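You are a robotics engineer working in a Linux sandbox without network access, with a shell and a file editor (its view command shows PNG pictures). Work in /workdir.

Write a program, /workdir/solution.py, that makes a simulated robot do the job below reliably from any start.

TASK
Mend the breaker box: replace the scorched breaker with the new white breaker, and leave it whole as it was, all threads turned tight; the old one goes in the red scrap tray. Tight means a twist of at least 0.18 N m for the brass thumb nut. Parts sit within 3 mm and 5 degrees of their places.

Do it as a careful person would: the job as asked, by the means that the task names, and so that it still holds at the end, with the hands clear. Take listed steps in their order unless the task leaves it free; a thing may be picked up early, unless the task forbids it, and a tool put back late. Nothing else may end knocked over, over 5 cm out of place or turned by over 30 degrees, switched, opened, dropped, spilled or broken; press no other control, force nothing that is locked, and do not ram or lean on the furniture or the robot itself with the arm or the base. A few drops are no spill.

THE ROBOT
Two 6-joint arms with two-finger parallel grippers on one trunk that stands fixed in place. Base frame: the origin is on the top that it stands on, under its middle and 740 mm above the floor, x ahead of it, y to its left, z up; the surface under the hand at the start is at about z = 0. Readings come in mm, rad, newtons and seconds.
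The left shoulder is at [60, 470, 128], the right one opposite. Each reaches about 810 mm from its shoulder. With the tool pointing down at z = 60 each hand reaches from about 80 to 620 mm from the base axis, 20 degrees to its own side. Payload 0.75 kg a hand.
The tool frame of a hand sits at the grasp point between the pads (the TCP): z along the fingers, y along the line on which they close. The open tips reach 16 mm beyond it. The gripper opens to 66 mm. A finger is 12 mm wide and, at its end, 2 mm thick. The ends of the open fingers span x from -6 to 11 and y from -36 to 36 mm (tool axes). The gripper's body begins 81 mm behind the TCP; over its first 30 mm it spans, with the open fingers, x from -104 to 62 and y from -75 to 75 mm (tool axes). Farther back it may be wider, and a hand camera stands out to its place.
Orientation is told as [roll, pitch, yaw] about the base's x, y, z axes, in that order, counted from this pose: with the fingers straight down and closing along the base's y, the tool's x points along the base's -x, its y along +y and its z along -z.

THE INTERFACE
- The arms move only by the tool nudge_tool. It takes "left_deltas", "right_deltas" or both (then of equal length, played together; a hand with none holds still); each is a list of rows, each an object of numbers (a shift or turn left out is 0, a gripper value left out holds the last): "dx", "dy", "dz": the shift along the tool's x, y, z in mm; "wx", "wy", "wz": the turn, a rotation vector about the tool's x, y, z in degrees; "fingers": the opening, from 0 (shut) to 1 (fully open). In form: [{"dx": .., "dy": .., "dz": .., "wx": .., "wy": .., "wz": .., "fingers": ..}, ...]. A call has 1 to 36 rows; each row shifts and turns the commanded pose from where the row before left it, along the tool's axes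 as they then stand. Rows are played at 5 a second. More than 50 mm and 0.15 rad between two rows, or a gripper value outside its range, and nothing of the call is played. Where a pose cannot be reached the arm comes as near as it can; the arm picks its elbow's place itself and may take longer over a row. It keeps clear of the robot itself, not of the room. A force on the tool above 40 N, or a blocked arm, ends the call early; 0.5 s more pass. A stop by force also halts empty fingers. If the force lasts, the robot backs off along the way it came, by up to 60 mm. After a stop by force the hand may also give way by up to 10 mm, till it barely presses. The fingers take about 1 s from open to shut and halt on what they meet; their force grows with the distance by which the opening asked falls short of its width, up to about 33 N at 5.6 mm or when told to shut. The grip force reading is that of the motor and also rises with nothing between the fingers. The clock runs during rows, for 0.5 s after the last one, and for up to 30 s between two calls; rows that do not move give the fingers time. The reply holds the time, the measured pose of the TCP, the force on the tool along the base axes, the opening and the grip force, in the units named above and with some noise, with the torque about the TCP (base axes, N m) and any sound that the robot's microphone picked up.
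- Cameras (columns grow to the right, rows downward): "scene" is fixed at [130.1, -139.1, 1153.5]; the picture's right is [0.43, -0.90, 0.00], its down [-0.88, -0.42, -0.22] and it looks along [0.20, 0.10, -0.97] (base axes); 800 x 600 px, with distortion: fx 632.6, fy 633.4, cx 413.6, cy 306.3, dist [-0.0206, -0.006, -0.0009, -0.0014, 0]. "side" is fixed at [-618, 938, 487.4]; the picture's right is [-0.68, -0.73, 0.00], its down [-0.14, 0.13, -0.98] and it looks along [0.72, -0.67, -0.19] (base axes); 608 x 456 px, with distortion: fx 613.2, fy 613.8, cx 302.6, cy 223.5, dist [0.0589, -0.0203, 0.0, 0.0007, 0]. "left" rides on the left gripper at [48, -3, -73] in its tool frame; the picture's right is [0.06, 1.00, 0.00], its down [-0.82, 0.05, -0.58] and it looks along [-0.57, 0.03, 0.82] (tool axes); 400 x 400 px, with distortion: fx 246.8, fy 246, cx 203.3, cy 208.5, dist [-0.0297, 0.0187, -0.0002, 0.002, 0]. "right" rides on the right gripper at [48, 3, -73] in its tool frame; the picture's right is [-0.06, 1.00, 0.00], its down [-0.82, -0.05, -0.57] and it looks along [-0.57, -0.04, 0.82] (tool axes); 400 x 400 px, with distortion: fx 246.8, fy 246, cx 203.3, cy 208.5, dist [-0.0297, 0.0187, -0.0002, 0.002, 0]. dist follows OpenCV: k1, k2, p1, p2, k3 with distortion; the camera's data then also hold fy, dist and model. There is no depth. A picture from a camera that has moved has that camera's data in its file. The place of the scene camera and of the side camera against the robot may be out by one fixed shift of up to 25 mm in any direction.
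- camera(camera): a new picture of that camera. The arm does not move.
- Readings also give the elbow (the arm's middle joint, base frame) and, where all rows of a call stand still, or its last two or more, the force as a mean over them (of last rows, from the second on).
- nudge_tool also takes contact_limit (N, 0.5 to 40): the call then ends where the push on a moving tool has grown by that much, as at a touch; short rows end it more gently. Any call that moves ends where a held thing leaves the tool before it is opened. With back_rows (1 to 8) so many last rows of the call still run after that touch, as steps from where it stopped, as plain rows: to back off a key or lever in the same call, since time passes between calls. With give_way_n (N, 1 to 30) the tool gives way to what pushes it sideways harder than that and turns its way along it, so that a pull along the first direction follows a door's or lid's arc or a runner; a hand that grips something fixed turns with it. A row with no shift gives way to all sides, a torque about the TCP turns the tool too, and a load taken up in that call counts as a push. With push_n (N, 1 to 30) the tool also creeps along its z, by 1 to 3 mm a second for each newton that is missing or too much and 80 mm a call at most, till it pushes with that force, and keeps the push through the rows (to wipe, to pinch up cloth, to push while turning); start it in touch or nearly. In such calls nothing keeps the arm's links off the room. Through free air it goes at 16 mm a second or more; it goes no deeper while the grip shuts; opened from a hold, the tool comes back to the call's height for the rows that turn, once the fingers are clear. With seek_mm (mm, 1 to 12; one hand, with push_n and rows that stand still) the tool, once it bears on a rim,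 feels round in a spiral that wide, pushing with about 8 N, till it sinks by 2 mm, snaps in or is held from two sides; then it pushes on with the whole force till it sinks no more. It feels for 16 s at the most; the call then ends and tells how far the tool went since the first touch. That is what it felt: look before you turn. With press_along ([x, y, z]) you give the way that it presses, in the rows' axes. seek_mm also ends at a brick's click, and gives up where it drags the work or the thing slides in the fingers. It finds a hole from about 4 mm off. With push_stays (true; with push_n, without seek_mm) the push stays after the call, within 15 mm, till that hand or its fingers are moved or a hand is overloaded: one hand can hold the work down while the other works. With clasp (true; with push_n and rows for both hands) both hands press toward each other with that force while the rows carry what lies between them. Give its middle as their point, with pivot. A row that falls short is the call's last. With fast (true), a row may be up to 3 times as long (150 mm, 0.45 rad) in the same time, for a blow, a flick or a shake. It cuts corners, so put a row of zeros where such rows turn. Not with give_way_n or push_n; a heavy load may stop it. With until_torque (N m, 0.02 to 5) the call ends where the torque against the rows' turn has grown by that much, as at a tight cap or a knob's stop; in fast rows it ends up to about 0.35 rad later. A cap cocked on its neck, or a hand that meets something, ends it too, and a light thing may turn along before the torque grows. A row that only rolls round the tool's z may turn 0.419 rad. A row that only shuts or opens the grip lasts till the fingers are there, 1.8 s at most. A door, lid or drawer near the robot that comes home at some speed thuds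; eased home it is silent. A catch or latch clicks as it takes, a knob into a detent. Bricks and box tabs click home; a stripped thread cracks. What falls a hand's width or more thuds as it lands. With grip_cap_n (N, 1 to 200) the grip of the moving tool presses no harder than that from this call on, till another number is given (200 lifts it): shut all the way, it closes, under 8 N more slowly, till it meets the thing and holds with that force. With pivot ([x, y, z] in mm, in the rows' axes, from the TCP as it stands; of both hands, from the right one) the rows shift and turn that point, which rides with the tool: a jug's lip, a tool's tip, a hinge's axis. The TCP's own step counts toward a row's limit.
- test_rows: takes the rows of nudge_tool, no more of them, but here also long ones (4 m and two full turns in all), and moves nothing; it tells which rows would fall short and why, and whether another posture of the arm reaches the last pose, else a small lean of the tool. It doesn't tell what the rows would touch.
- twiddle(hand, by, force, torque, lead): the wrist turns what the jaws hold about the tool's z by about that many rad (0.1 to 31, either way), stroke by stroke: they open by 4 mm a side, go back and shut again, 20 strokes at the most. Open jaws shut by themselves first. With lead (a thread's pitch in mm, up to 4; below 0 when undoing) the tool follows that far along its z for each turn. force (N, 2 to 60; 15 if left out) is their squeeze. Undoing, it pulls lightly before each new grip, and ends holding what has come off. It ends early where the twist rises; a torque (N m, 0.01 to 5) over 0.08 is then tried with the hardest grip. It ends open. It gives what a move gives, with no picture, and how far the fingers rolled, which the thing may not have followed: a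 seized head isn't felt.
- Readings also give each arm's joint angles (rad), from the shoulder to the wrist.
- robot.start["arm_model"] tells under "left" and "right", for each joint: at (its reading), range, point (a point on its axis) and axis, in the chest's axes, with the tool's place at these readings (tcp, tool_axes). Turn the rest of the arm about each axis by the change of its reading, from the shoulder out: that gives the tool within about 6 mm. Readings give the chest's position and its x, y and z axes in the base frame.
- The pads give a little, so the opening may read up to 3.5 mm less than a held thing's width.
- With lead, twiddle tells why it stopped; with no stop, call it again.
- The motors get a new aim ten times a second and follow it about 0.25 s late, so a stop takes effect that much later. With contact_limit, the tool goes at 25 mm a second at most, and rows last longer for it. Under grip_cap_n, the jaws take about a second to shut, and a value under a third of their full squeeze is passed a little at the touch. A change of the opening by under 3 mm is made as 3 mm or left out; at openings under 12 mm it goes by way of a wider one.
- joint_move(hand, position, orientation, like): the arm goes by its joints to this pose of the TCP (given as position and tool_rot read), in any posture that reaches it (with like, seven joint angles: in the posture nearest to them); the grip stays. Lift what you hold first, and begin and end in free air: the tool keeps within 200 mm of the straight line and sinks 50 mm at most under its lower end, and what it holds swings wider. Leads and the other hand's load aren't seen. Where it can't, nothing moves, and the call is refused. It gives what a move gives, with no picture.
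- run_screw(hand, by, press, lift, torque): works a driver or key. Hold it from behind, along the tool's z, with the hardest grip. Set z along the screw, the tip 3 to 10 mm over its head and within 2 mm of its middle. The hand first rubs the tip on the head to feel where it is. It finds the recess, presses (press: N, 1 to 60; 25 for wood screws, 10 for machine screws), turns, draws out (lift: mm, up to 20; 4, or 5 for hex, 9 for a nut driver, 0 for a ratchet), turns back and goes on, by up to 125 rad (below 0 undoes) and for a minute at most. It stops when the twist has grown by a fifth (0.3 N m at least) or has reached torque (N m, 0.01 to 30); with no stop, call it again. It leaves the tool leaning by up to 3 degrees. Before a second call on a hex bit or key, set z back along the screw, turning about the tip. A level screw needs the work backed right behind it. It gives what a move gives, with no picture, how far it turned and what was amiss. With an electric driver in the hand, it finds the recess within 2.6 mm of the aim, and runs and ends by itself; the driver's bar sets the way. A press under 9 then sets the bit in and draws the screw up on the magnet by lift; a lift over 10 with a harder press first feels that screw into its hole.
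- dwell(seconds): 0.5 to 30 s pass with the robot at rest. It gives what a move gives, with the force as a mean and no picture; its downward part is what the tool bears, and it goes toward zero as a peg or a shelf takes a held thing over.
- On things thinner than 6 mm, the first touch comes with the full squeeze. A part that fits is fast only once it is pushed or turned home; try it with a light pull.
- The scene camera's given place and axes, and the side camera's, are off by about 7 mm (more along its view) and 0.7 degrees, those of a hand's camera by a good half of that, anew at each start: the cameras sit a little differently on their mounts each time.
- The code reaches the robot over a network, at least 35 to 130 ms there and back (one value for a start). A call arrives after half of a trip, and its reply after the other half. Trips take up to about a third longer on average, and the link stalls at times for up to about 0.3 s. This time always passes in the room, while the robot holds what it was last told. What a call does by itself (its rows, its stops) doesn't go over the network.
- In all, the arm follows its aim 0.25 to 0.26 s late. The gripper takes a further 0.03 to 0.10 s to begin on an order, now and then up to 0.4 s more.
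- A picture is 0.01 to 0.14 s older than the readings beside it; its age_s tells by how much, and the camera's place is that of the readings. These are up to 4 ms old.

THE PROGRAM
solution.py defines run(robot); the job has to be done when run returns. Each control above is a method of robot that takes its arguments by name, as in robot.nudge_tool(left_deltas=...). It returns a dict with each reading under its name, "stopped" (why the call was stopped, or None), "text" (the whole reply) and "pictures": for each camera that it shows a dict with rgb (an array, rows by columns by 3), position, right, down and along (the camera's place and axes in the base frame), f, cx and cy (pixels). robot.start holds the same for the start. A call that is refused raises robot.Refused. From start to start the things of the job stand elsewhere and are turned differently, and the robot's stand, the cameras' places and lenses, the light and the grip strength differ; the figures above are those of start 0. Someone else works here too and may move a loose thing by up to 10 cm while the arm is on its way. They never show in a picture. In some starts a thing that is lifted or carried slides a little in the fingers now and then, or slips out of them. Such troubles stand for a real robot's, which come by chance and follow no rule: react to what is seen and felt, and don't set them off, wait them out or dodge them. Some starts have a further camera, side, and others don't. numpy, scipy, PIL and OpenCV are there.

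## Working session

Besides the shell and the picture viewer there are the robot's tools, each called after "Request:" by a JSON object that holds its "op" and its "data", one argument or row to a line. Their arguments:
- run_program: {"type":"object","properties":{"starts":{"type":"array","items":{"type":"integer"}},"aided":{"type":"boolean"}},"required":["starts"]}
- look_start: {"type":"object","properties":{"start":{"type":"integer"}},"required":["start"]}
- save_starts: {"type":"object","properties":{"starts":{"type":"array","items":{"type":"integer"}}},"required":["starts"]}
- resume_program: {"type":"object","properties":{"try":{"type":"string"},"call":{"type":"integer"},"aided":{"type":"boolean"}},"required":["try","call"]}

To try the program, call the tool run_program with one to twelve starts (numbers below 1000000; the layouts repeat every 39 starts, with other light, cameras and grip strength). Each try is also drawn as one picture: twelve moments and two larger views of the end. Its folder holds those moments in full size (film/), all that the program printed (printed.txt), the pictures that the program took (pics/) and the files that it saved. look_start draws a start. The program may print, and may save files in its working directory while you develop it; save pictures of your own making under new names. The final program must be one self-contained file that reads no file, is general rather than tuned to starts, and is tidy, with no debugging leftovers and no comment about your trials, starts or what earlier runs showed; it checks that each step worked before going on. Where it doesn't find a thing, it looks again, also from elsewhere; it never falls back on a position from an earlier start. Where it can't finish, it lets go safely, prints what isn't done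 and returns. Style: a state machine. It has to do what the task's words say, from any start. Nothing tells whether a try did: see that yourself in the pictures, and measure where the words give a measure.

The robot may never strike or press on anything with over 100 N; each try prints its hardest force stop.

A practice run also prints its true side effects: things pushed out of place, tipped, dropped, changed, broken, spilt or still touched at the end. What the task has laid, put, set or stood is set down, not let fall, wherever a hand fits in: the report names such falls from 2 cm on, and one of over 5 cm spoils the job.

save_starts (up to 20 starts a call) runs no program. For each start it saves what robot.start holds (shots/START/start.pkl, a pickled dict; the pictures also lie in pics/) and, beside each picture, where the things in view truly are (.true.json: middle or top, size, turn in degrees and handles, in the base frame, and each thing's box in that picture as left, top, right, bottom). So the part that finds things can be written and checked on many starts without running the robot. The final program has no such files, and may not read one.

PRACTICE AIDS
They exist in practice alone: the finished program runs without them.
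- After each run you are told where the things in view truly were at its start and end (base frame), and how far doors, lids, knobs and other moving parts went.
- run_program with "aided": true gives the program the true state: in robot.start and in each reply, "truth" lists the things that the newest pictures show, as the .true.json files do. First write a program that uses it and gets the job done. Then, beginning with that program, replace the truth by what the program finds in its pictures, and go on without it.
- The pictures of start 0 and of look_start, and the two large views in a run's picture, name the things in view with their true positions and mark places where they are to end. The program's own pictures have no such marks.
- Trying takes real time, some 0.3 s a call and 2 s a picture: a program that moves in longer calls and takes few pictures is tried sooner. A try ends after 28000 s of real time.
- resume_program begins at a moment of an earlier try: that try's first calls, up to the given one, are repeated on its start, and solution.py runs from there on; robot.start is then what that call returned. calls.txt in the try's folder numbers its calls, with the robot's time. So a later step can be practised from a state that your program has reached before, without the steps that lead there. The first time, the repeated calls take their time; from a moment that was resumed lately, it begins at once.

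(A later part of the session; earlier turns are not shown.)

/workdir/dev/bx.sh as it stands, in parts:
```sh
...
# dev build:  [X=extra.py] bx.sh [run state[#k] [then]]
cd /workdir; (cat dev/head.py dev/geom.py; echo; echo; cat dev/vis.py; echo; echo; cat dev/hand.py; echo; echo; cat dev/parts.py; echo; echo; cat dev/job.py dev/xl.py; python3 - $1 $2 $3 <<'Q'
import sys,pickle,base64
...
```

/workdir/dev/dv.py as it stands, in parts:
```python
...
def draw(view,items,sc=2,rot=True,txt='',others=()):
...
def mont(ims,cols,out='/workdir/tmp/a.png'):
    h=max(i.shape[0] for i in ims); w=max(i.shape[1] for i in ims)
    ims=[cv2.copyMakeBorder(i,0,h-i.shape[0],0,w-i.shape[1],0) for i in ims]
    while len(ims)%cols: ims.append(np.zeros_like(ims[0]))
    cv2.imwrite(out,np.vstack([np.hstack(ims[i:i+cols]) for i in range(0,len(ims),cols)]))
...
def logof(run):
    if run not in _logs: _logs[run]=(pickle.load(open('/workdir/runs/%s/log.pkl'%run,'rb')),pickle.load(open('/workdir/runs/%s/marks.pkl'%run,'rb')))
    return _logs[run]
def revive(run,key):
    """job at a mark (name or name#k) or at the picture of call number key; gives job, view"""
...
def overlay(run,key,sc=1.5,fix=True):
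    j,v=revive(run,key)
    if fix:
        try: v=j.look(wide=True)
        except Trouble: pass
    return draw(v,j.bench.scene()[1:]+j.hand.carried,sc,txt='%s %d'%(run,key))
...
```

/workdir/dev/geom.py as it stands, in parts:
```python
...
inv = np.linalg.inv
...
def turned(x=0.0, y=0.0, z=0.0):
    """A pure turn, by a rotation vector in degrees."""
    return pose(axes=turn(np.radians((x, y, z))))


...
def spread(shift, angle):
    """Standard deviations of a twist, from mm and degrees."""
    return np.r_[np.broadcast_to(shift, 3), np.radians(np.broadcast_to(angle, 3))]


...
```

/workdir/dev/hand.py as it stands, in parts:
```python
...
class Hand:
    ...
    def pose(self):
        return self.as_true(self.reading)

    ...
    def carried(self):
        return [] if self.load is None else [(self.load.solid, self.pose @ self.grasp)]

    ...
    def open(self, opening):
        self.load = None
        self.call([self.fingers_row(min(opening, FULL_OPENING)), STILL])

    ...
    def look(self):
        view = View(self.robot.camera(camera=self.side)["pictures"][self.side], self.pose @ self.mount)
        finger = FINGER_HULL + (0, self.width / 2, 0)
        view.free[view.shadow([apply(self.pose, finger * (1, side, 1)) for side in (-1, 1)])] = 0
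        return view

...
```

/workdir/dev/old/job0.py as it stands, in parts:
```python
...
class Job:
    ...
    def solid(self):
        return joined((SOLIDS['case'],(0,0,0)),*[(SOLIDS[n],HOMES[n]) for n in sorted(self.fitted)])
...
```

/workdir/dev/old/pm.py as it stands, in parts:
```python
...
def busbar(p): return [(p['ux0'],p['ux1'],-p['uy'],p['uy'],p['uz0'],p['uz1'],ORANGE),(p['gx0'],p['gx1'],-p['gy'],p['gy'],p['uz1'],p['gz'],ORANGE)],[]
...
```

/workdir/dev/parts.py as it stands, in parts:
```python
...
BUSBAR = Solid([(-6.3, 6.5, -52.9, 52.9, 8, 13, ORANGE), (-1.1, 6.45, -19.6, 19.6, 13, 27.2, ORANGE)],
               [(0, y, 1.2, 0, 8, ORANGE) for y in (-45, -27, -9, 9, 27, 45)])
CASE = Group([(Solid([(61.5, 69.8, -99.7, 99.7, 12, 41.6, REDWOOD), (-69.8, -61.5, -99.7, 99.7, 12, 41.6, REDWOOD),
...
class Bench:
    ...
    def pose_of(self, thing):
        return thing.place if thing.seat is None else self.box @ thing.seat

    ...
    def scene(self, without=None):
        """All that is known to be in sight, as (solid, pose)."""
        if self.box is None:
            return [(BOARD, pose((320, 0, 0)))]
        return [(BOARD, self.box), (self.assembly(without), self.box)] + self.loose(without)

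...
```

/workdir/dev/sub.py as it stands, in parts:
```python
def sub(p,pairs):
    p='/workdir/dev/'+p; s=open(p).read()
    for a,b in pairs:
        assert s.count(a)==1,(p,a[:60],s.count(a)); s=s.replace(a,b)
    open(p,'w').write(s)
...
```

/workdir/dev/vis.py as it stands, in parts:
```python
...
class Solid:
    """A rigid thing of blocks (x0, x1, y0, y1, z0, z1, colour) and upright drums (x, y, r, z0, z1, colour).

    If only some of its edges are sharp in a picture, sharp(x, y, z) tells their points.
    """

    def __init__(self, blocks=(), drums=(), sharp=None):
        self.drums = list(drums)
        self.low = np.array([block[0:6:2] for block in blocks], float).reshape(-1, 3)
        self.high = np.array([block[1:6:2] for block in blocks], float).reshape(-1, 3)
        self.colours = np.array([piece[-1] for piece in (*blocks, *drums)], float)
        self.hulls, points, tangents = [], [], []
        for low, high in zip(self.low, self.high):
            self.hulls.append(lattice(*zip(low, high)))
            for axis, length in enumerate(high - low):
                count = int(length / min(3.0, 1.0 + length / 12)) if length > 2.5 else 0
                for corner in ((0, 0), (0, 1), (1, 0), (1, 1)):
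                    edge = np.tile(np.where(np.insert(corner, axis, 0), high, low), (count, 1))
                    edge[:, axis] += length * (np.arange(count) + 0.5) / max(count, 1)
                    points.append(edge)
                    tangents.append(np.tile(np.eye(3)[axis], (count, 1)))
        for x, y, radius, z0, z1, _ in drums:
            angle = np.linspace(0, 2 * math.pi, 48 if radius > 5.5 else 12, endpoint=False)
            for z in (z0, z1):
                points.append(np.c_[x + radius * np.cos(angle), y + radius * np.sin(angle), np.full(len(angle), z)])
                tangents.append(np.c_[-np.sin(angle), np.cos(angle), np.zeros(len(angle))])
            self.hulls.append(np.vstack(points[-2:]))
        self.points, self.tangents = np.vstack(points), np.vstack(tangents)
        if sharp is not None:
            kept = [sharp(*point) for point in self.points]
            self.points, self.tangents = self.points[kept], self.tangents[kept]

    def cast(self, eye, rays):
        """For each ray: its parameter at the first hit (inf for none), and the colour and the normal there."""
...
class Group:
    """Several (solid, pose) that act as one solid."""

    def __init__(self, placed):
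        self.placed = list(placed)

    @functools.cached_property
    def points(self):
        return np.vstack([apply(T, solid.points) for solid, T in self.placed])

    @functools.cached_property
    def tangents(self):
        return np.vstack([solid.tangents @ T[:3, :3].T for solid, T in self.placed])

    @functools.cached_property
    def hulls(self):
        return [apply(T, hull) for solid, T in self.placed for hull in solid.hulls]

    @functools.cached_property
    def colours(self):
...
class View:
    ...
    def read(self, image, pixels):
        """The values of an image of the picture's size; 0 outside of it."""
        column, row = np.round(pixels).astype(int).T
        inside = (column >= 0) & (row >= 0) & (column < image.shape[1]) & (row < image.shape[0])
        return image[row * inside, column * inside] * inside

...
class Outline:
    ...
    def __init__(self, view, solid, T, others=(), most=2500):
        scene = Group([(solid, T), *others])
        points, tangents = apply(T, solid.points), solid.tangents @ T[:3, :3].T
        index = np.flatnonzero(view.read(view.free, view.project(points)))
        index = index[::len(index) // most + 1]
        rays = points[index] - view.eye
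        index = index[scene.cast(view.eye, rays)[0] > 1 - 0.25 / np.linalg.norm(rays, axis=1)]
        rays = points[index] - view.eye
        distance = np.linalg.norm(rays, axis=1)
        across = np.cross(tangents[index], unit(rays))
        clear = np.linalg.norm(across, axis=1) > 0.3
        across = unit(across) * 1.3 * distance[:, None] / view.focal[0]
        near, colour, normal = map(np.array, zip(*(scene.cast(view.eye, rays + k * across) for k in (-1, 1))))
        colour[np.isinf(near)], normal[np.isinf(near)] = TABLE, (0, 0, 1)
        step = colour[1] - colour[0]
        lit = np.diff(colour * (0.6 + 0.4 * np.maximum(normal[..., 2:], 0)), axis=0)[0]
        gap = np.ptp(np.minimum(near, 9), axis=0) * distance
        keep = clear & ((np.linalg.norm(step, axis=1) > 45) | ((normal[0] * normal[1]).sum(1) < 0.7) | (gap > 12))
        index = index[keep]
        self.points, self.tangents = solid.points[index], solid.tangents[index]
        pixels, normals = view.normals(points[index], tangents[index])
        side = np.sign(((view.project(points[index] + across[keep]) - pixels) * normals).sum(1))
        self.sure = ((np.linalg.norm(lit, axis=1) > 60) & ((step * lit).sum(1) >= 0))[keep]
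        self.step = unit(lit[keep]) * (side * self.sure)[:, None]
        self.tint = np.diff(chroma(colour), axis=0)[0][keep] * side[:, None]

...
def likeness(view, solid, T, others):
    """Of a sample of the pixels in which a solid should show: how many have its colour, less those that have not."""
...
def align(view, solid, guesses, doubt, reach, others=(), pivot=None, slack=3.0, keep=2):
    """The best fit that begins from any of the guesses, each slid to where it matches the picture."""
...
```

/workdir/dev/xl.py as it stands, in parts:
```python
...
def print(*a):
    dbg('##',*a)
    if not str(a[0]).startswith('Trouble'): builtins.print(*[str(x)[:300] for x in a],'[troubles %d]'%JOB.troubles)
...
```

View /workdir/runs/020_start1/film.png

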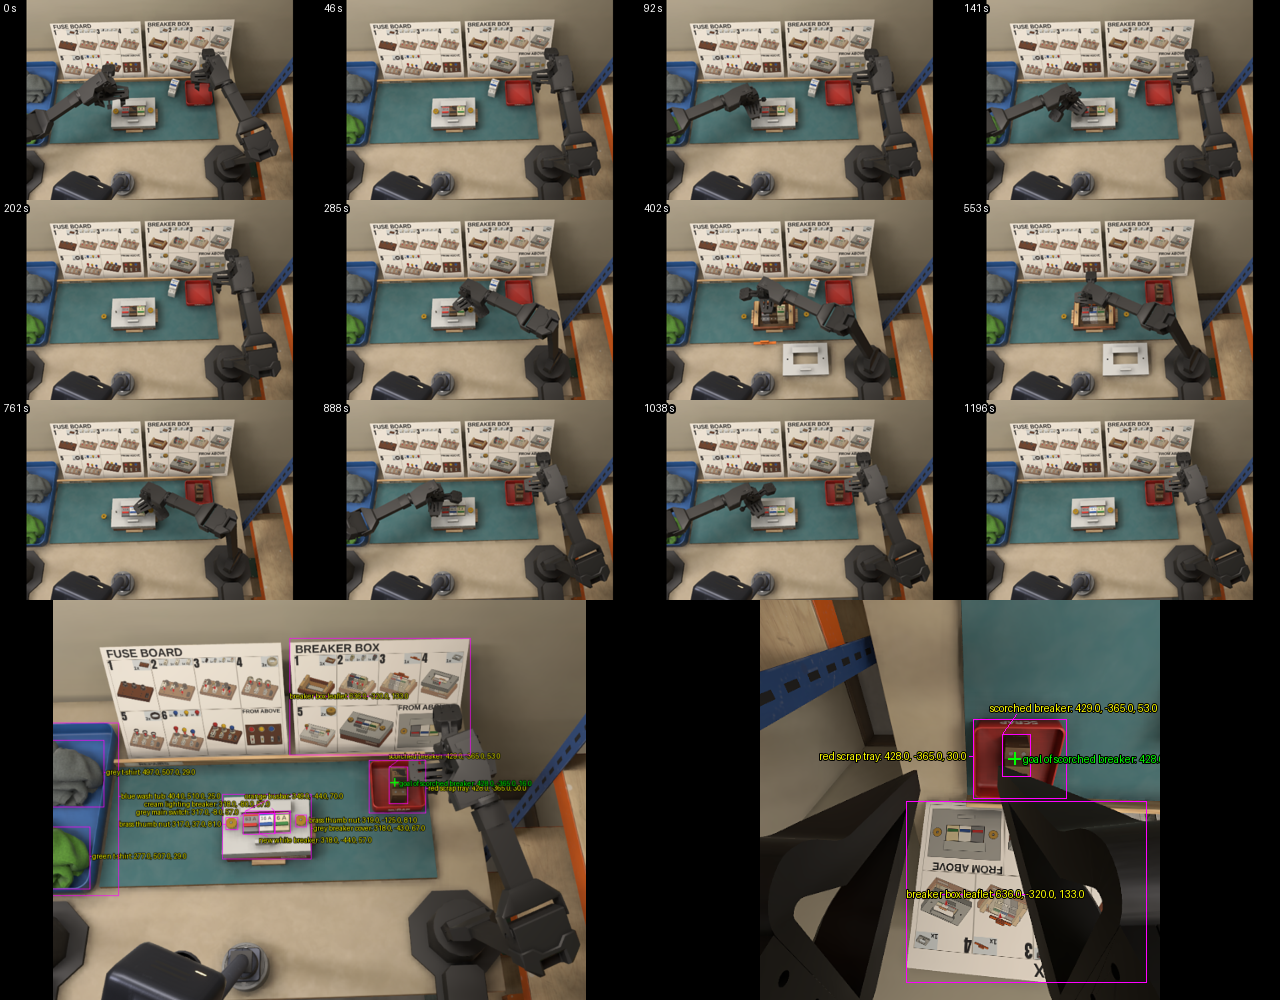

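```bash
cd /workdir && cat dev/dv.py dev/lg.py dev/sub.py
```

```text
# dev helpers
import sys,pickle,os,glob,time
for _f in ('head','geom','vis','hand','parts','job'): exec(open(f'/workdir/dev/{_f}.py').read())
np.set_printoptions(precision=1,suppress=True,linewidth=200)
def tw(T): v=to_twist(T); return np.r_[v[:3],np.degrees(v[3:])]
def rd(rep,side): return pose(rep[side+'_position'],Rotation.from_euler('xyz',rep[side+'_tool_rot']).as_matrix()@TOOL_DOWN)
def shots(path):
    log=pickle.load(open(path,'rb')); last=log[0]['rep']; out=[]
    for i,l in enumerate(log[1:],1):
        if l['name']=='camera':
            side=l['kw']['camera']
            out.append(dict(i=i,side=side,tag=l.get('tag'),pic=l['rep']['pictures'][side],rep=last,truth=l['rep'].get('truth')))
        elif 'left_position' in l['rep']: last=l['rep']
    return out
def handview(s,mount,T=None):
    T=rd(s['rep'],s['side']) if T is None else T; v=View(s['pic'],T@mount); w=s['rep'][s['side']+'_grip_width']
    v.free[v.shadow([apply(T,(FINGER_HULL+(0,w/2,0))*(1,k,1)) for k in(-1,1)])]=0; return v
def draw(view,items,sc=2,rot=True,txt='',others=()):
    im=(255*(view.smooth[...,::-1]/255.)**.7).astype(np.uint8); im=cv2.resize(im,None,fx=sc,fy=sc,interpolation=cv2.INTER_CUBIC)
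    for k,(solid,T) in enumerate(items):
        if T is None: continue
        o=Outline(view,solid,T,[x for j,x in enumerate(items) if j!=k and x[1] is not None]+list(others))
        if len(o.points)==0: continue
        px,n,off,w=o.edges(view,T,2); ok=((np.abs(off)<.9)&(w>.1)).any(1)
        for u,g in zip(px,ok): cv2.circle(im,tuple(int(round(((v+.5)*sc-.5)*16)) for v in u),16 if sc>1.3 else 10,(0,255,0) if g else (255,0,255),-1,cv2.LINE_AA,4)
    if rot and im.shape[0]==im.shape[1]: im=cv2.rotate(im,cv2.ROTATE_180)
    cv2.putText(im,txt,(4,16),0,.5,(0,255,255),1); return im
def mont(ims,cols,out='/workdir/tmp/a.png'):
    h=max(i.shape[0] for i in ims); w=max(i.shape[1] for i in ims)
    ims=[cv2.copyMakeBorder(i,0,h-i.shape[0],0,w-i.shape[1],0) for i in ims]
    while len(ims)%cols: ims.append(np.zeros_like(ims[0]))
    cv2.imwrite(out,np.vstack([np.hstack(ims[i:i+cols]) for i in range(0,len(ims),cols)]))
ATTR=('place','seat','last_seen','astray','done','loosened')
def things(j): return [*j.bench.parts,j.bench.tray,j.bench.case]
class _R: pass
_logs={}
def logof(run):
    if run not in _logs: _logs[run]=(pickle.load(open('/workdir/runs/%s/log.pkl'%run,'rb')),pickle.load(open('/workdir/runs/%s/marks.pkl'%run,'rb')))
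    return _logs[run]
def revive(run,key):
    """job at a mark (name or name#k) or at the picture of call number key; gives job, view"""
    log,marks=logof(run); r=_R(); r.start={**marks[0][3],**log[0]['rep']}; j=Job(r); base=marks[0][1]
    if isinstance(key,str): nm,_,k=key.partition('#'); blob=[m for m in marks if m[0]==nm][int(k or 0)][2]
    else: blob=log[key-base]['snap']
    th,hs,d,side,part=pickle.loads(blob); by={t.name:t for t in things(j)}
    for n,a in th.items(): by[n].__dict__.update(a)
    for s,H in j.hands.items(): H.__dict__.update(hs[s]); H.load=by.get(H.load); H.grip=H.grip and Grip(*H.grip)
    j.__dict__.update(d); j.hand=j.hands[side]; j.part=by.get(part)
    if isinstance(key,str): return j,None
    r.camera=lambda camera: log[key-base]['rep']; return j,j.hand.look()
def overlay(run,key,sc=1.5,fix=True):
    j,v=revive(run,key)
    if fix:
        try: v=j.look(wide=True)
        except Trouble: pass
    return draw(v,j.bench.scene()[1:]+j.hand.carried,sc,txt='%s %d'%(run,key))
def raw(run,key,sc=1.5):
    log,marks=logof(run); p=list(log[key-marks[0][1]]['rep']['pictures'].values())[0]
    return draw(View(p),[],sc,txt='%s %d'%(run,key))
import pickle,sys,numpy as np
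np.set_printoptions(precision=1,suppress=True,linewidth=220)
log=pickle.load(open('/workdir/runs/%s/log.pkl'%sys.argv[1],'rb'))
for i in range(int(sys.argv[2]),min(int(sys.argv[3]),len(log))):
    l=log[i]; r=l['rep']
    if l['name']=='camera': print(i,'cam',l['kw']['camera']); continue
    if l['name']!='nudge_tool': print(i,l['name'],l['kw']); continue
    s='left' if 'left_deltas' in l['kw'] else 'right'; d=l['kw'][s+'_deltas']
    print(i,s[0],len(d),np.array([sum(x.get(k,0) for x in d) for k in('dx','dy','dz','wx','wy','wz')]),[round(x['fingers']*66) for x in d if 'fingers' in x] or '',{k:v for k,v in l['kw'].items() if 'deltas' not in k} or '','->',r[s+'_position'],np.degrees(r[s+'_tool_rot']),'F',r[s+'_contact_force'],'tz',r[s+'_wrist_torque'][2],'w',r[s+'_grip_width'],r['time_s'],r['stopped'] or '',
      {k:v for k,v in r.items() if not k.startswith(("left joints","right joints","left_","right_",'chest','text','pictures','truth','stop','time','hardest'))} or '')
def sub(p,pairs):
    p='/workdir/dev/'+p; s=open(p).read()
    for a,b in pairs:
        assert s.count(a)==1,(p,a[:60],s.count(a)); s=s.replace(a,b)
    open(p,'w').write(s)
def redef(p,name,new,indent='    '):
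    """replace the whole def of that name"""
    import re
    p='/workdir/dev/'+p; s=open(p).read()
    m=re.search(r'^%sdef %s\(.*?(?=^(?:%s(?:def |@|# ----)|\S))'%(indent,name,indent),s,re.S|re.M) if indent else re.search(r'^def %s\(.*?(?=^\S|\Z)(?<=\n)'%name,s[:],re.S|re.M)
    assert m,name
    old=m.group(0); tail=old[len(old.rstrip('\n')):]
    s=s[:m.start()]+(new.strip('\n')+tail if new else '')+s[m.end():]; open(p,'w').write(s)
```

```bash
cd /workdir && cat > tmp/v1.py <<'E'
exec(open('dev/dv.py').read())
R='020_start1'
mont([overlay(R,k,1.5) for k in (337,341,346,544,742,615)],3)
E
python3 tmp/v1.py; python3 dev/lg.py 020_start1 196 216 | cut -c1-230
```

```text
196 r 1 [-2.1  1.3 -1.1 -0.3 -0.7  0. ]   -> [267.6, -44.7, 129.0] [ 2.4 -0.6 88.9] F [6.3, 12.3, -0.7] tz 0.03 w 9.3 591.2  
197 r 1 [ 0.9 -1.9 -0.   0.5  0.3  0.4]   -> [268.1, -45.0, 129.1] [ 2.1 -0.4 88.4] F [5.4, 9.7, -1.5] tz 0.03 w 9.3 592.0  
198 cam right
199 r 1 [ 0.1 -1.3 13.5 -1.4  1.1 -0.3]   -> [268.7, -45.2, 127.2] [ 2.8 -0.6 88.9] F [-2.8, -6.9, -2.7] tz -0.06 w 9.3 593.0  
200 r 1 [-0.3  0.6 -0.  -0.2 -0.1  0.4]   -> [268.7, -45.1, 126.9] [ 2.9 -0.6 88.4] F [-2.7, -4.8, -1.0] tz 0.04 w 9.3 593.9  
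201 r 1 [-0.1  0.2 -0.  -0.1 -0.   0. ]   -> [268.7, -45.1, 126.9] [ 2.9 -0.6 88.4] F [-2.8, -4.9, -0.9] tz 0.0 w 9.3 594.6  
202 r 1 [-0.1  0.1 -0.  -0.  -0.   0. ]   -> [268.7, -45.1, 126.8] [ 2.9 -0.5 88.4] F [-2.4, -4.6, -0.5] tz 0.02 w 9.3 595.4  
203 r 1 [-0.   0.1  0.  -0.  -0.   0. ]   -> [268.4, -44.9, 126.8] [ 2.9 -0.5 88.4] F [-0.6, -2.7, 0.7] tz -0.02 w 9.3 596.1  
204 r 1 [-0.  -0.3  4.2 -0.2  0.4 -0.5]   -> [267.6, -43.6, 125.1] [ 3.1 -0.7 88.8] F [-0.3, 0.0, 1.9] tz -0.01 w 9.3 596.9  
205 r 1 [ 0.6 -2.3  4.   0.6  0.1 -0. ]   -> [269.5, -44.1, 121.7] [ 2.6 -0.5 88.9] F [0.6, 0.5, 2.7] tz -0.01 w 9.3 597.6  
206 r 1 [-0.9  1.3  1.6 -0.4 -0.3  0.1]   -> [269.9, -43.9, 120.9] [ 2.6 -0.6 88.8] F [1.0, 1.3, 5.8] tz -0.01 w 9.3 598.4  
207 r 1 [-0.3  0.4  0.4 -0.1 -0.1  0. ]   -> [270.0, -43.7, 120.7] [ 2.6 -0.7 88.8] F [0.5, 0.9, 6.2] tz 0.0 w 9.3 599.1  
208 r 1 [-0.  -0.1  2.1  0.  -0.1  0. ]   -> [270.1, -42.8, 119.3] [ 2.6 -1.  88.7] F [1.5, 4.1, 8.9] tz -0.01 w 9.3 599.9  
209 r 1 [-0.6 -0.2 -0.7  0.1 -0.1 -0. ]   -> [270.1, -42.8, 119.3] [ 2.6 -1.  88.7] F [-0.5, -1.9, 6.7] tz -0.02 w 9.3 600.6  
210 r 1 [ 0.5  0.1  2.2 -0.   0.1  0. ]   -> [270.2, -42.4, 118.7] [ 2.5 -1.1 88.7] F [1.3, 3.8, 11.3] tz 0.0 w 9.3 601.4  
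211 r 8 [0. 0. 0. 0. 0. 0.]  {'push_n': 6, 'press_along': [0.011310027425478066, -0.02206828423825708, 0.9996924897739377], 'seek_mm': 2} -> [268.2, -43.4, 113.4] [ 2.9 -1.8 88.2] F [-8.2, -19.8, 6.4] tz -0.15 w 9.6 618.2  {'the r
212 r 1 [ 4.1 -1.  10.  -0.4  2.1 -0.7]   -> [267.7, -43.4, 112.4] [ 2.8 -1.1 88.7] F [-7.5, -17.8, 14.6] tz -0.09 w 9.6 618.9  
213 r 1 [ 2.1 -0.7  3.4 -0.   0.9 -0. ]   -> [267.7, -43.2, 111.9] [ 3.  -0.4 88.8] F [-6.1, -15.3, 16.0] tz -0.15 w 9.9 619.7  
214 r 4 [ -3.9   0.8 -44.5   1.2  -2.5   0.6]   -> [266.2, -40.1, 126.7] [ 2.8 -0.2 88.9] F [-0.7, -1.1, -5.2] tz 0.0 w 9.3 621.0  
215 r 4 [-3.5  4.6 17.7 -0.7  1.  -0.5]   -> [265.4, -38.4, 124.7] [ 2.9 -0.2 88.6] F [-0.9, -4.4, 5.1] tz -0.02 w 9.3 622.4  
```

View /workdir/tmp/a.png

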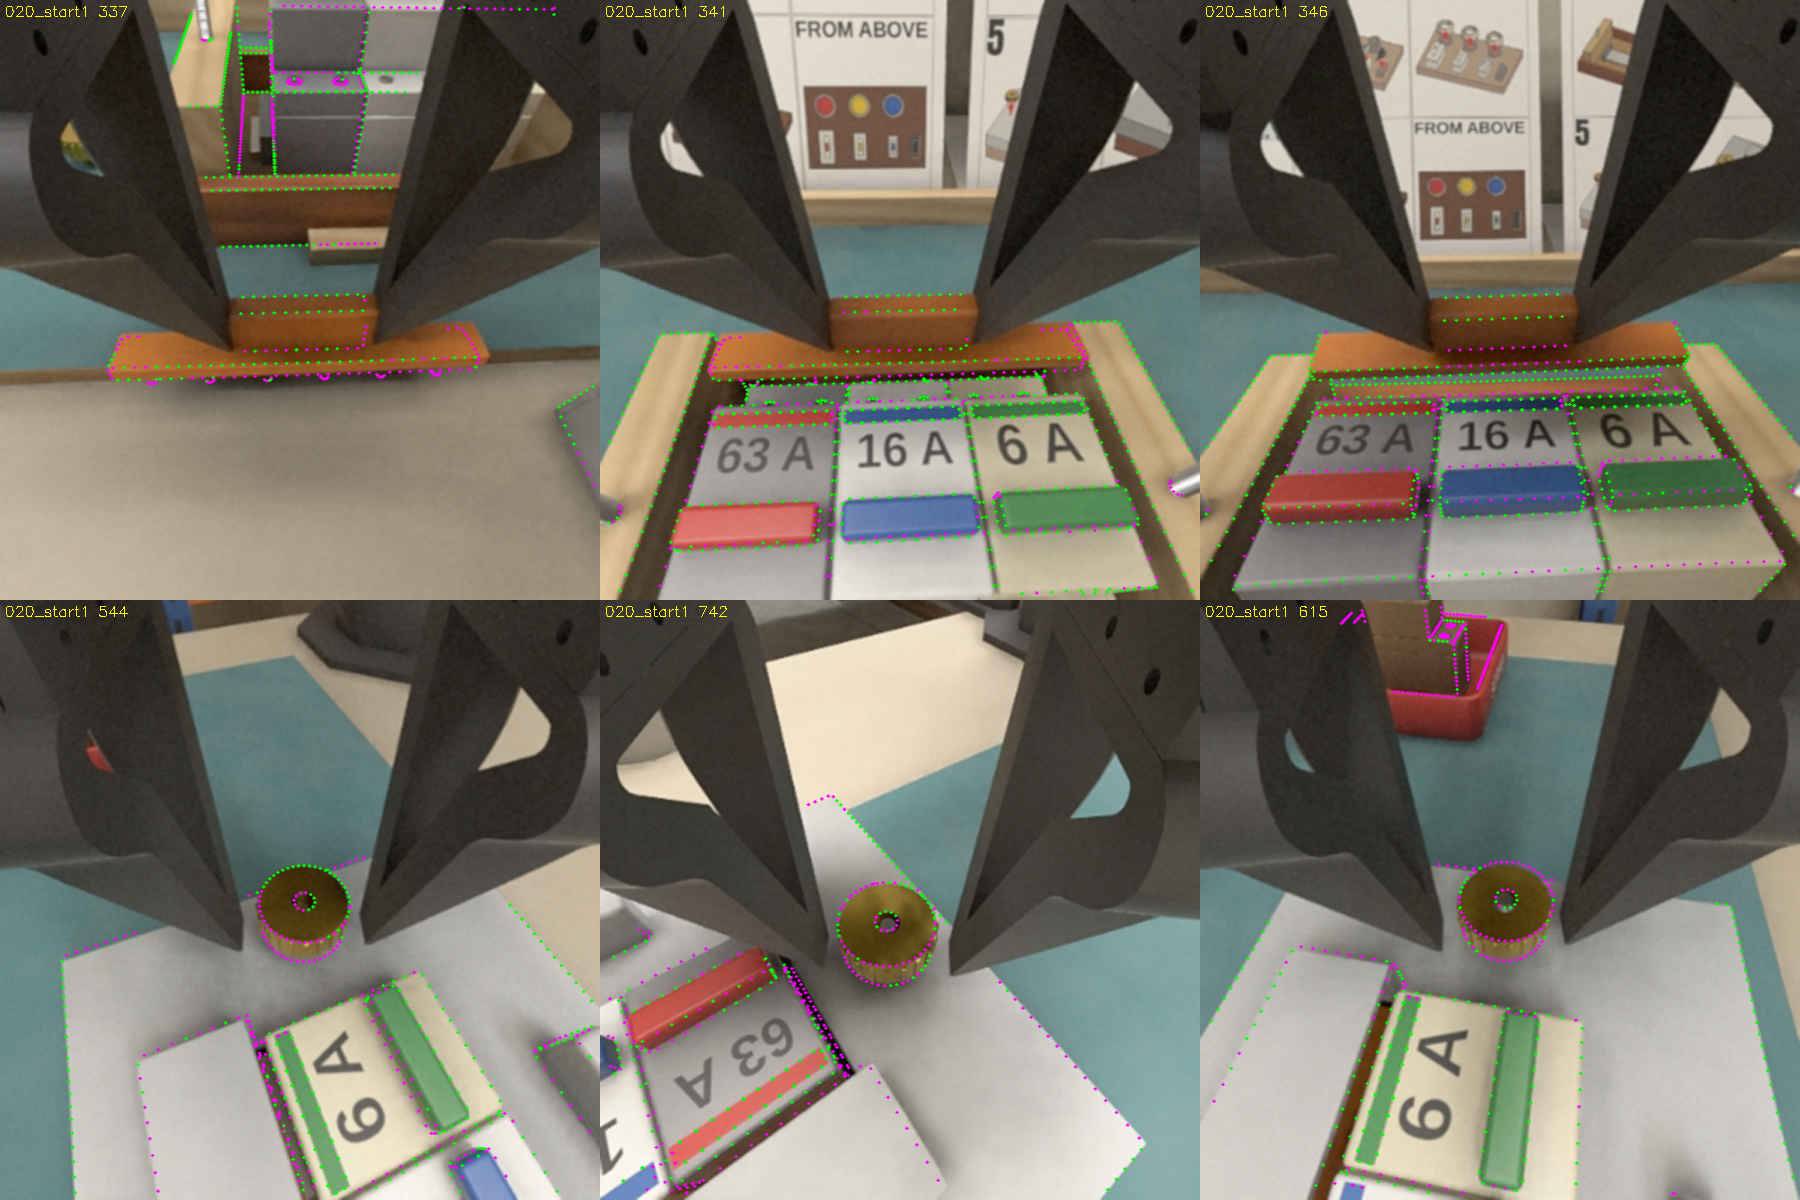

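```bash
cd /workdir && cat > tmp/b1.py <<'E'
exec(open('dev/dv.py').read())
import glob
runs=sorted(os.path.basename(p) for p in glob.glob('runs/019_*')+glob.glob('runs/020_*'))
for R in runs:
    log,marks=logof(R); base=marks[0][1]; n=0
    for i,l in enumerate(log):
        if 'snap' not in l: continue
        th,hs,d,side,part=pickle.loads(l['snap'])
        if part!='busbar' or (hs[side]['load']!='busbar' and th['busbar']['place'] is None): continue
        n+=1
        if R.startswith('019') and n>2: break
        j,v=revive(R,i+base); b=j.bench; held=j.hand.load is not None
        T=j.hand.carried[0][1] if held else b.busbar.place
        others=b.scene(b.busbar); solid=BUSBAR
        middle=pose(solid.points.mean(0)); out=[]
        for lean,doubt in [(0,.2)]+[(l_,3) for l_ in range(-32,33,8)]:
            about=T@middle@turned(y=lean)
            f=align(v,solid,[about@inv(middle)],spread((3,3,2),(2,doubt,3)),8,others,about)
            out.append((np.degrees(math.atan2(f.pose[0,2],f.pose[2,2])),f.share,f.count,likeness(v,solid,f.pose,others)))
        m=max(o[3] for o in out)
        t=[x for x in l['rep'].get('truth',[]) if x['name']=='orange busbar']
        print(R,i+base,'held' if held else 'lies','prior %.0f'%np.degrees(math.atan2(T[0,2],T[2,2])),'true',t and t[0]['tilt'],m,' | '.join('%.0f %.2f %.2f'%(o[0],o[1],o[3]/m) for o in out),flush=True)
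E
python3 tmp/b1.py
```

```text
019_start0 198 held prior -0 true 0 1710 -0 0.58 0.99 | -29 0.58 0.83 | -26 0.51 0.82 | -19 0.62 0.89 | -3 0.72 1.00 | -3 0.72 1.00 | 7 0.23 -0.03 | 16 0.22 0.07 | 28 0.32 -0.05 | 31 0.36 0.53
019_start1 227 held prior 1 true 0 1426 1 0.51 0.95 | -32 0.54 0.83 | -24 0.70 0.86 | -19 0.59 0.91 | -5 0.75 1.00 | -5 0.75 1.00 | 6 0.43 0.73 | 20 0.43 0.35 | 24 0.34 0.50 | 28 0.29 0.81
019_start3 223 held prior 0 true 3 1804 0 0.39 0.85 | -34 0.48 0.87 | -23 0.61 0.79 | -17 0.47 0.92 | -5 0.70 1.00 | -5 0.69 1.00 | 8 0.29 0.60 | 12 0.39 0.42 | 20 0.38 0.39 | 32 0.26 0.50
019_start4 224 held prior -0 true 0 1974 -1 0.72 0.98 | -29 0.61 0.82 | -26 0.56 0.82 | -18 0.65 0.88 | -3 0.81 1.00 | -3 0.80 1.00 | 8 0.25 -0.08 | 12 0.25 0.90 | 29 0.31 -0.11 | 30 0.33 0.49
019_start5 248 held prior -0 true 1 2398 -0 0.56 0.98 | -29 0.67 0.84 | -23 0.62 0.84 | -15 0.73 0.90 | -3 0.72 1.00 | -3 0.72 1.00 | 5 0.38 0.85 | 16 0.24 0.36 | 25 0.22 0.29 | 33 0.29 0.50
019_start7 236 held prior -0 true 0 1887 -0 0.30 0.41 | -30 0.59 0.84 | -22 0.69 0.85 | -16 0.66 0.90 | -3 0.67 1.00 | -1 0.32 0.42 | 1 0.43 0.93 | 18 0.26 0.29 | 23 0.33 0.36 | 31 0.40 0.53
020_start1 226 held prior -0 true 2 1850 -0 0.72 1.00 | -31 0.65 0.83 | -29 0.58 0.73 | -5 0.83 0.99 | -5 0.84 0.99 | -5 0.85 0.99 | 10 0.45 0.92 | 16 0.42 0.98 | 17 0.50 0.74 | 31 0.32 0.84
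020_start1 228 held prior 6 true 5 1816 6 0.67 0.99 | -24 0.67 0.81 | -19 0.83 0.84 | -18 0.82 0.84 | 1 0.80 0.98 | 1 0.79 0.98 | 2 0.79 0.98 | 11 0.55 1.00 | 31 0.34 0.94 | 37 0.36 0.77
020_start1 230 held prior 6 true 4 1885 6 0.52 0.98 | -26 0.69 0.83 | -22 0.75 0.87 | -15 0.41 0.89 | 2 0.72 1.00 | 2 0.71 1.00 | 3 0.68 1.00 | 18 0.39 0.86 | 31 0.31 0.70 | 39 0.27 0.82
020_start1 239 lies prior 6 true 6 1625 5 0.83 1.00 | -23 0.80 0.82 | -22 0.80 0.83 | -15 0.72 0.88 | 4 0.84 1.00 | 4 0.85 1.00 | 4 0.84 1.00 | 14 0.46 0.96 | 28 0.34 0.88 | 39 0.33 0.80
020_start1 322 lies prior 5 true 7 976 5 0.89 1.00 | -22 0.91 0.85 | -22 0.89 0.84 | -15 0.72 0.89 | 5 0.89 1.00 | 5 0.89 1.00 | 5 0.88 1.00 | 14 0.50 0.97 | 26 0.43 0.90 | 42 0.39 0.79
020_start1 324 lies prior 5 true 7 1456 5 0.90 1.00 | -23 0.81 0.84 | -22 0.81 0.84 | -19 0.71 0.87 | 4 0.89 1.00 | 4 0.89 1.00 | 4 0.89 1.00 | 14 0.48 0.89 | 32 0.36 0.65 | 37 0.31 0.82
020_start1 328 lies prior 5 true 7 2114 5 0.71 0.98 | -27 0.65 0.81 | -23 0.75 0.84 | -12 0.50 0.84 | 4 0.74 1.00 | 4 0.75 1.00 | 10 0.57 0.95 | 18 0.48 0.87 | 26 0.35 0.78 | 33 0.38 0.79
020_start1 337 held prior 5 true 7 1829 5 0.39 0.83 | -27 0.59 0.85 | -23 0.75 0.88 | -11 0.43 0.90 | -2 0.37 0.88 | 5 0.39 0.84 | 11 0.32 0.79 | 17 0.49 1.00 | 27 0.34 0.92 | 39 0.37 0.93
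020_start1 339 held prior -1 true 10 1651 -1 0.32 0.96 | -39 0.77 0.83 | -18 0.53 0.97 | -15 0.76 1.00 | -15 0.76 1.00 | -13 0.63 1.00 | 8 0.45 0.82 | 8 0.43 0.82 | 24 0.28 0.81 | 35 0.36 0.84
020_start1 341 held prior -1 true 4 1929 -1 0.62 0.90 | -39 0.47 0.77 | -29 0.66 0.82 | -27 0.66 0.84 | -3 0.61 0.91 | -2 0.62 0.91 | 8 0.49 0.95 | 12 0.52 1.00 | 16 0.56 0.97 | 32 0.29 0.90
020_start1 346 held prior 0 true 12 1584 -0 0.36 0.92 | -34 0.32 0.17 | -16 0.79 1.00 | -16 0.79 1.00 | -16 0.78 1.00 | -4 0.44 0.90 | 4 0.40 0.94 | 19 0.37 0.93 | 22 0.46 0.83 | 31 0.29 0.84
020_start1 350 held prior -0 true 5 1881 -0 0.61 1.00 | -33 0.38 0.74 | -21 0.56 0.85 | -15 0.37 0.90 | -3 0.59 0.99 | 4 0.79 0.97 | 7 0.76 0.96 | 12 0.72 0.95 | 19 0.71 0.94 | 30 0.47 0.79
020_start1 353 held prior 0 true 5 1751 0 0.81 1.00 | -32 0.43 0.70 | -25 0.33 0.88 | -14 0.59 0.98 | -5 0.72 0.99 | 3 0.78 0.99 | 4 0.80 0.99 | 16 0.77 0.97 | 23 0.59 0.96 | 30 0.60 0.87
020_start1 368 held prior -1 true 0 261 -1 0.81 0.99 | -33 0.00 -0.10 | -25 0.87 0.26 | -18 0.71 0.14 | -6 0.60 0.89 | 1 0.96 0.99 | 3 0.88 1.00 | 14 0.48 0.87 | 23 0.54 0.87 | 31 0.37 0.43
020_start1 371 lies prior -0 true 0 403 -0 0.98 0.96 | -34 0.35 0.14 | -22 0.79 0.47 | -19 0.77 0.47 | -5 0.65 1.00 | 1 0.94 0.96 | 3 0.89 0.95 | 11 0.56 0.92 | 23 0.49 0.78 | 31 0.57 0.80
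```

```bash
cd /workdir && cat > tmp/b2.py <<'E'
exec(open('dev/dv.py').read())
ims=[]
for R,k in (('019_start3',223),('019_start7',236),('020_start1',337),('020_start1',328)):
    j,v=revive(R,k); b=j.bench; T=j.hand.carried[0][1] if j.hand.load else b.busbar.place
    im=draw(v,[(BUSBAR,T)],3.2,others=b.scene(b.busbar))
    im0=draw(v,[],3.2)
    ims+= [im[560:880,170:1110], im0[560:880,170:1110]]
mont(ims,2)
E
python3 tmp/b2.py
```

```text
(no output)
```

View /workdir/tmp/a.png

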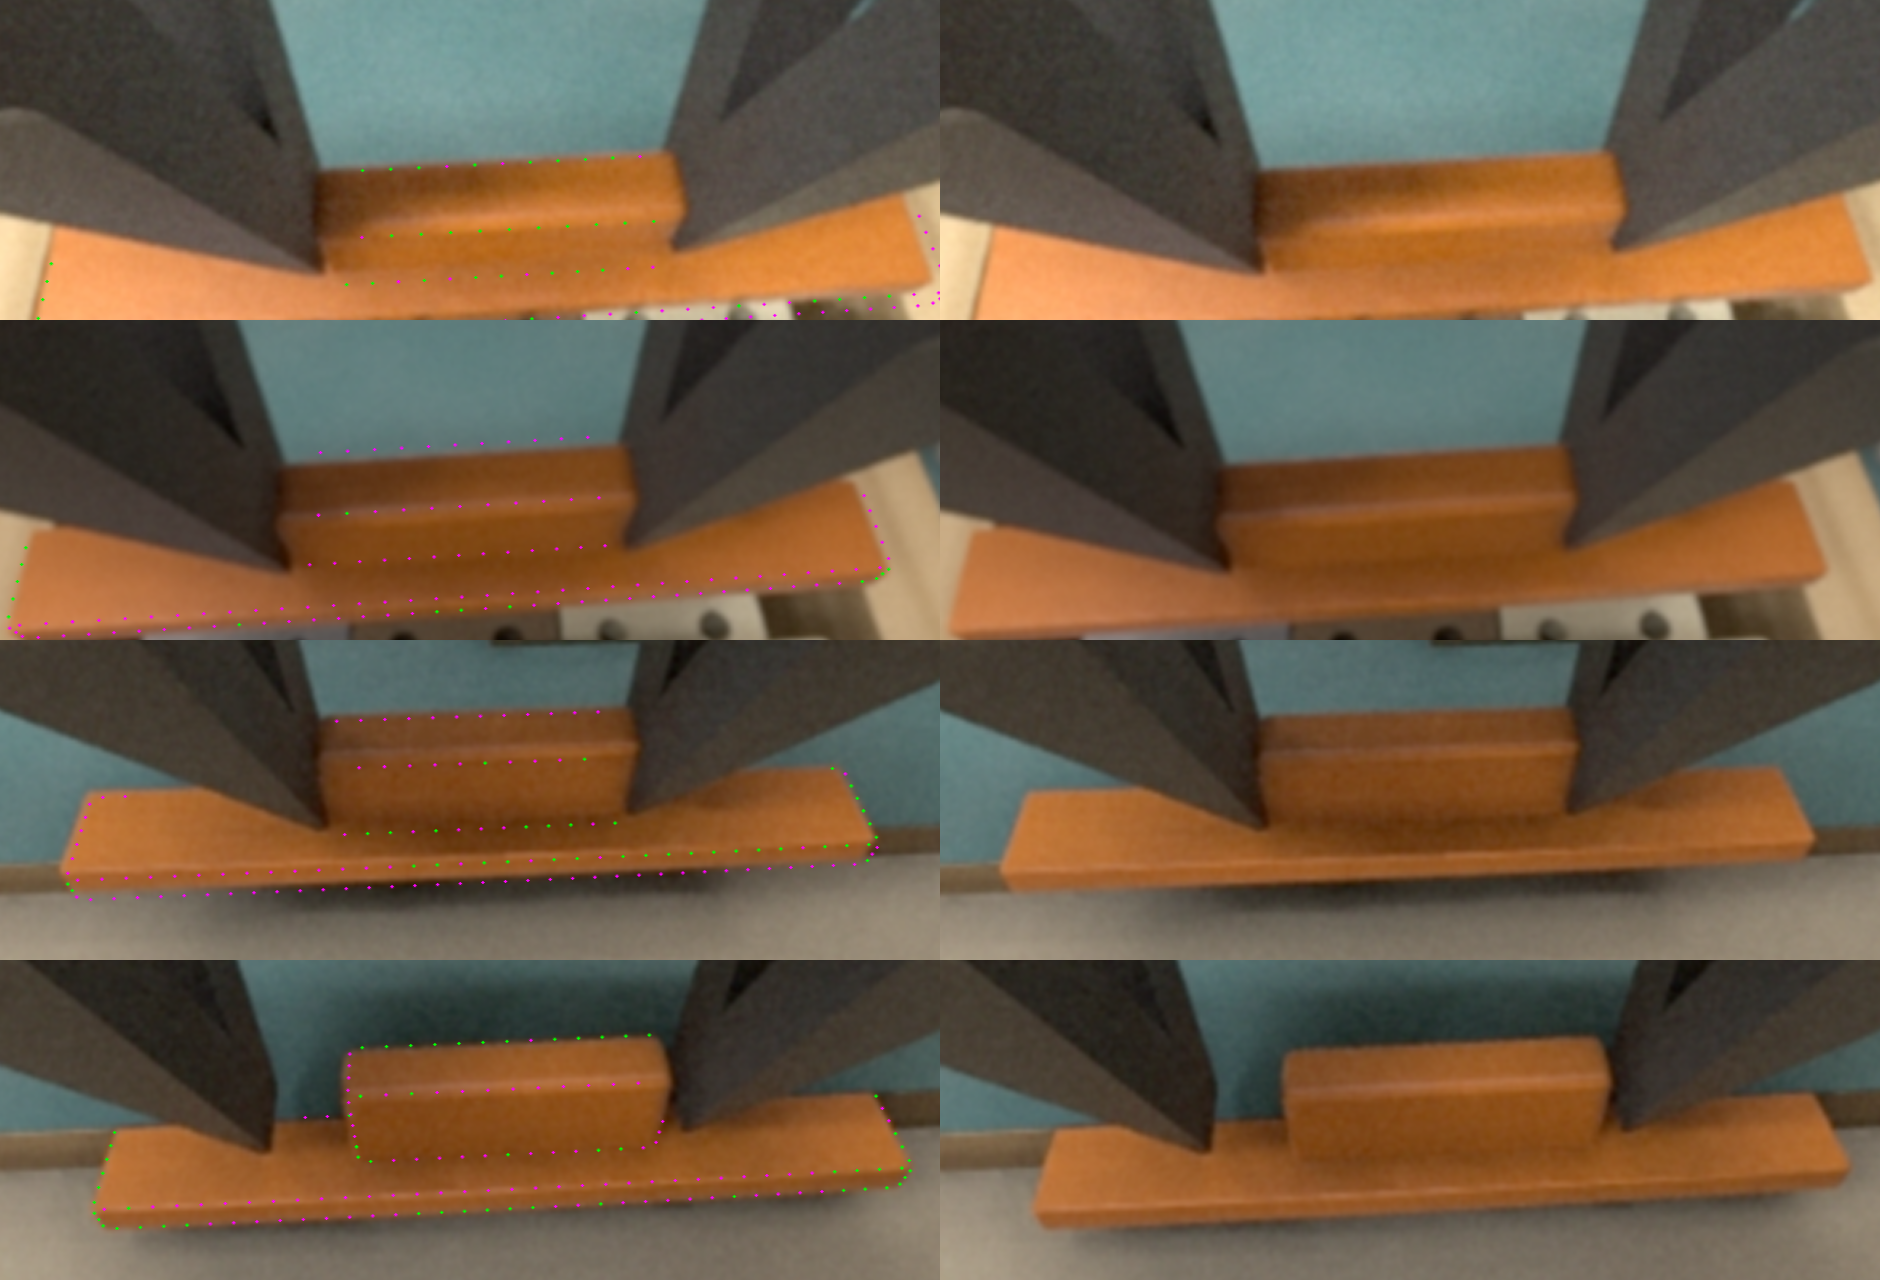

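```bash
cd /workdir && cp dev/vis.py dev/old/vis_020.py && cp dev/job.py dev/old/job_020.py && cp dev/parts.py dev/old/parts_020.py && cp dev/hand.py dev/old/hand_020.py && python3 - <<'E'
exec(open('dev/sub.py').read())
sub('vis.py',[('''    If only some of its edges are sharp in a picture, sharp(x, y, z) tells their points.
    """

    def __init__(self, blocks=(), drums=(), sharp=None):
        self.drums = list(drums)
''','''    If only some of its edges are sharp in a picture, sharp(x, y, z) tells their points.  Its creases may not show at all.
    """

    def __init__(self, blocks=(), drums=(), sharp=None, creases=True):
        self.drums = list(drums)
'''),
('''            self.points, self.tangents = self.points[kept], self.tangents[kept]
''','''            self.points, self.tangents = self.points[kept], self.tangents[kept]
        self.creases = np.full(len(self.points), creases)
'''),
('''    @functools.cached_property
    def hulls(self):''','''    @functools.cached_property
    def creases(self):
        return np.concatenate([solid.creases for solid, _ in self.placed])

    @functools.cached_property
    def hulls(self):'''),
('''        keep = clear & ((np.linalg.norm(step, axis=1) > 45) | ((normal[0] * normal[1]).sum(1) < 0.7) | (gap > 12))
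''','''        creased = ((normal[0] * normal[1]).sum(1) < 0.7) | (gap > 12)
        keep = clear & ((np.linalg.norm(step, axis=1) > 45) | (creased & solid.creases[index]))
''')])
sub('parts.py',[("for y in (-45, -27, -9, 9, 27, 45)])","for y in (-45, -27, -9, 9, 27, 45)], creases=False)")])
E
cat > tmp/b3.py <<'E'
exec(open('dev/dv.py').read())
import glob
runs=sorted(os.path.basename(p) for p in glob.glob('runs/019_*')+glob.glob('runs/020_*'))
D=[]
for R in runs:
    log,marks=logof(R); base=marks[0][1]; n=0
    for i,l in enumerate(log):
        if 'snap' not in l: continue
        th,hs,d,side,part=pickle.loads(l['snap'])
        if part!='busbar': continue
        held=hs[side]['load']=='busbar'
        n+=1
        if R.startswith('019') and n>4: break
        j,v=revive(R,i+base); b=j.bench
        if not held: v=j.look(wide=True)
        T=j.hand.carried[0][1] if held else b.pose_of(b.busbar)
        t=[x for x in l['rep'].get('truth',[]) if x['name']=='orange busbar']
        D.append((R,i+base,'held' if held else 'lies' if b.busbar.seat is None else 'seat',T,t[0] if t else None,v,b.scene(b.busbar)))
def lean(T): return np.degrees(math.atan2(T[0,2],T[2,2]))
if __name__=='__main__':
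  for R,k,kind,T,t,v,others in D:
    solid=BUSBAR; middle=pose(solid.points.mean(0)); out=[]
    for l0 in (0,-16,16):
        about=T@middle@turned(y=l0)
        f=align(v,solid,[about@inv(middle)],spread((3,3,3),(2,8,3)),8,others,about)
        out.append((lean(f.pose),f.share,f.count))
    print(R,k,kind,'prior %.0f'%lean(T),'true',t and t['tilt'],' | '.join('%.1f %.2f %d'%o for o in out),flush=True)
E
python3 tmp/b3.py
```

```text
019_start0 188 seat prior 0 true 0 -2.3 0.89 42 | -2.3 0.88 43 | 0.4 0.77 36
019_start0 190 seat prior 0 true 0 -1.6 0.82 40 | -5.9 0.79 37 | -1.2 0.77 37
019_start0 193 seat prior 0 true 0 -3.3 0.82 31 | -16.5 0.72 18 | 8.7 0.67 22
019_start0 198 held prior -0 true 0 -2.8 0.89 56 | -19.0 0.70 69 | 12.0 0.23 19
019_start1 215 seat prior 0 true 0 -2.2 0.94 45 | -2.2 0.90 43 | -2.2 0.90 43
019_start1 217 seat prior 0 true 0 -1.0 0.90 44 | -9.3 0.79 37 | 12.9 0.43 21
019_start1 220 seat prior 0 true 0 -0.2 0.78 21 | -16.0 0.00 0 | 16.7 0.61 20
019_start1 227 held prior 1 true 0 -6.6 0.77 53 | -6.7 0.77 53 | 17.6 0.38 38
019_start3 207 seat prior 0 true 0 -3.4 0.86 44 | -12.2 0.33 24 | 10.5 0.75 42
019_start3 209 seat prior 0 true 0 -2.4 0.82 27 | -2.4 0.79 26 | 8.5 0.56 22
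019_start3 213 seat prior 0 true 0 -0.3 0.79 23 | -18.9 0.42 10 | 8.7 0.68 21
019_start3 223 held prior 0 true 3 -4.6 0.65 40 | -17.2 0.62 34 | 20.6 0.41 29
019_start4 216 seat prior 0 true 0 -2.5 0.94 45 | -2.6 0.94 46 | -0.2 0.80 39
019_start4 218 seat prior 0 true 0 -1.9 0.86 43 | -6.8 0.68 32 | 15.3 0.44 22
019_start4 220 seat prior 0 true 0 -3.0 0.85 22 | -17.0 0.68 19 | 8.6 0.70 23
019_start4 224 held prior -0 true 0 -2.2 0.90 60 | -19.2 0.72 74 | -2.0 0.90 60
019_start5 233 seat prior 0 true 0 -4.3 0.80 41 | -10.4 0.23 22 | 13.1 0.60 47
019_start5 235 seat prior 0 true 0 -1.4 0.77 37 | -15.0 0.45 20 | -0.5 0.75 36
019_start5 241 seat prior 0 true 0 -0.1 0.77 24 | -6.0 0.86 24 | 6.4 0.75 24
019_start5 248 held prior -0 true 1 -2.7 0.87 55 | -15.8 0.71 71 | 15.7 0.19 15
019_start7 222 seat prior 0 true 0 -0.1 0.69 33 | -3.2 0.69 34 | 11.5 0.66 35
019_start7 224 seat prior 0 true 0 -2.6 0.72 33 | -2.6 0.72 33 | -0.0 0.63 31
019_start7 226 seat prior 0 true 0 -3.9 0.86 24 | -8.3 0.80 20 | 10.3 0.69 22
019_start7 236 held prior -0 true 0 -0.7 0.39 30 | -17.1 0.71 70 | 11.0 0.25 19
020_start1 215 seat prior 0 true 0 -2.2 0.97 59 | -2.3 0.97 59 | 14.2 0.70 38
020_start1 217 seat prior 0 true 0 12.6 0.81 44 | -2.6 0.86 43 | 12.6 0.83 44
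020_start1 219 seat prior 0 true 0 -1.7 0.88 29 | -24.6 0.91 20 | 10.0 0.61 25
020_start1 226 held prior -0 true 2 -2.7 0.46 38 | -4.2 0.89 65 | 0.2 0.46 38
020_start1 228 held prior 6 true 5 4.3 0.97 71 | -19.3 0.88 97 | 4.6 1.00 73
020_start1 230 held prior 6 true 4 1.9 0.73 53 | -21.8 0.90 99 | 2.1 0.71 52
020_start1 239 lies prior 6 true 6 4.9 0.99 93 | -16.0 0.80 99 | 4.9 0.99 93
020_start1 322 lies prior 5 true 7 5.0 1.00 94 | -21.9 0.95 103 | 5.0 1.00 94
020_start1 324 lies prior 5 true 7 6.0 0.97 93 | -22.4 0.90 73 | 6.0 0.96 92
020_start1 328 lies prior 5 true 7 5.0 0.70 53 | -4.3 0.40 29 | 9.6 0.56 53
020_start1 337 held prior 5 true 7 4.4 0.98 64 | 3.8 0.97 63 | 4.5 0.98 64
020_start1 339 held prior -1 true 10 -13.9 1.00 65 | -14.0 1.00 65 | 7.1 0.51 53
020_start1 341 held prior -1 true 4 1.0 0.54 38 | -13.9 0.73 45 | 18.2 0.57 58
020_start1 346 held prior 0 true 12 2.8 0.58 59 | -15.8 0.98 64 | 2.8 0.54 56
020_start1 350 held prior -0 true 5 2.9 0.69 22 | 3.2 0.66 21 | 5.5 0.70 28
020_start1 353 held prior 0 true 5 3.1 0.43 18 | -9.8 0.52 14 | 6.8 0.49 18
020_start1 368 held prior -1 true 0 -2.4 0.94 15 | -24.0 0.86 12 | 14.5 0.86 12
020_start1 371 lies prior -0 true 0 -0.8 0.89 25 | -16.3 0.00 0 | 10.2 0.79 26
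```

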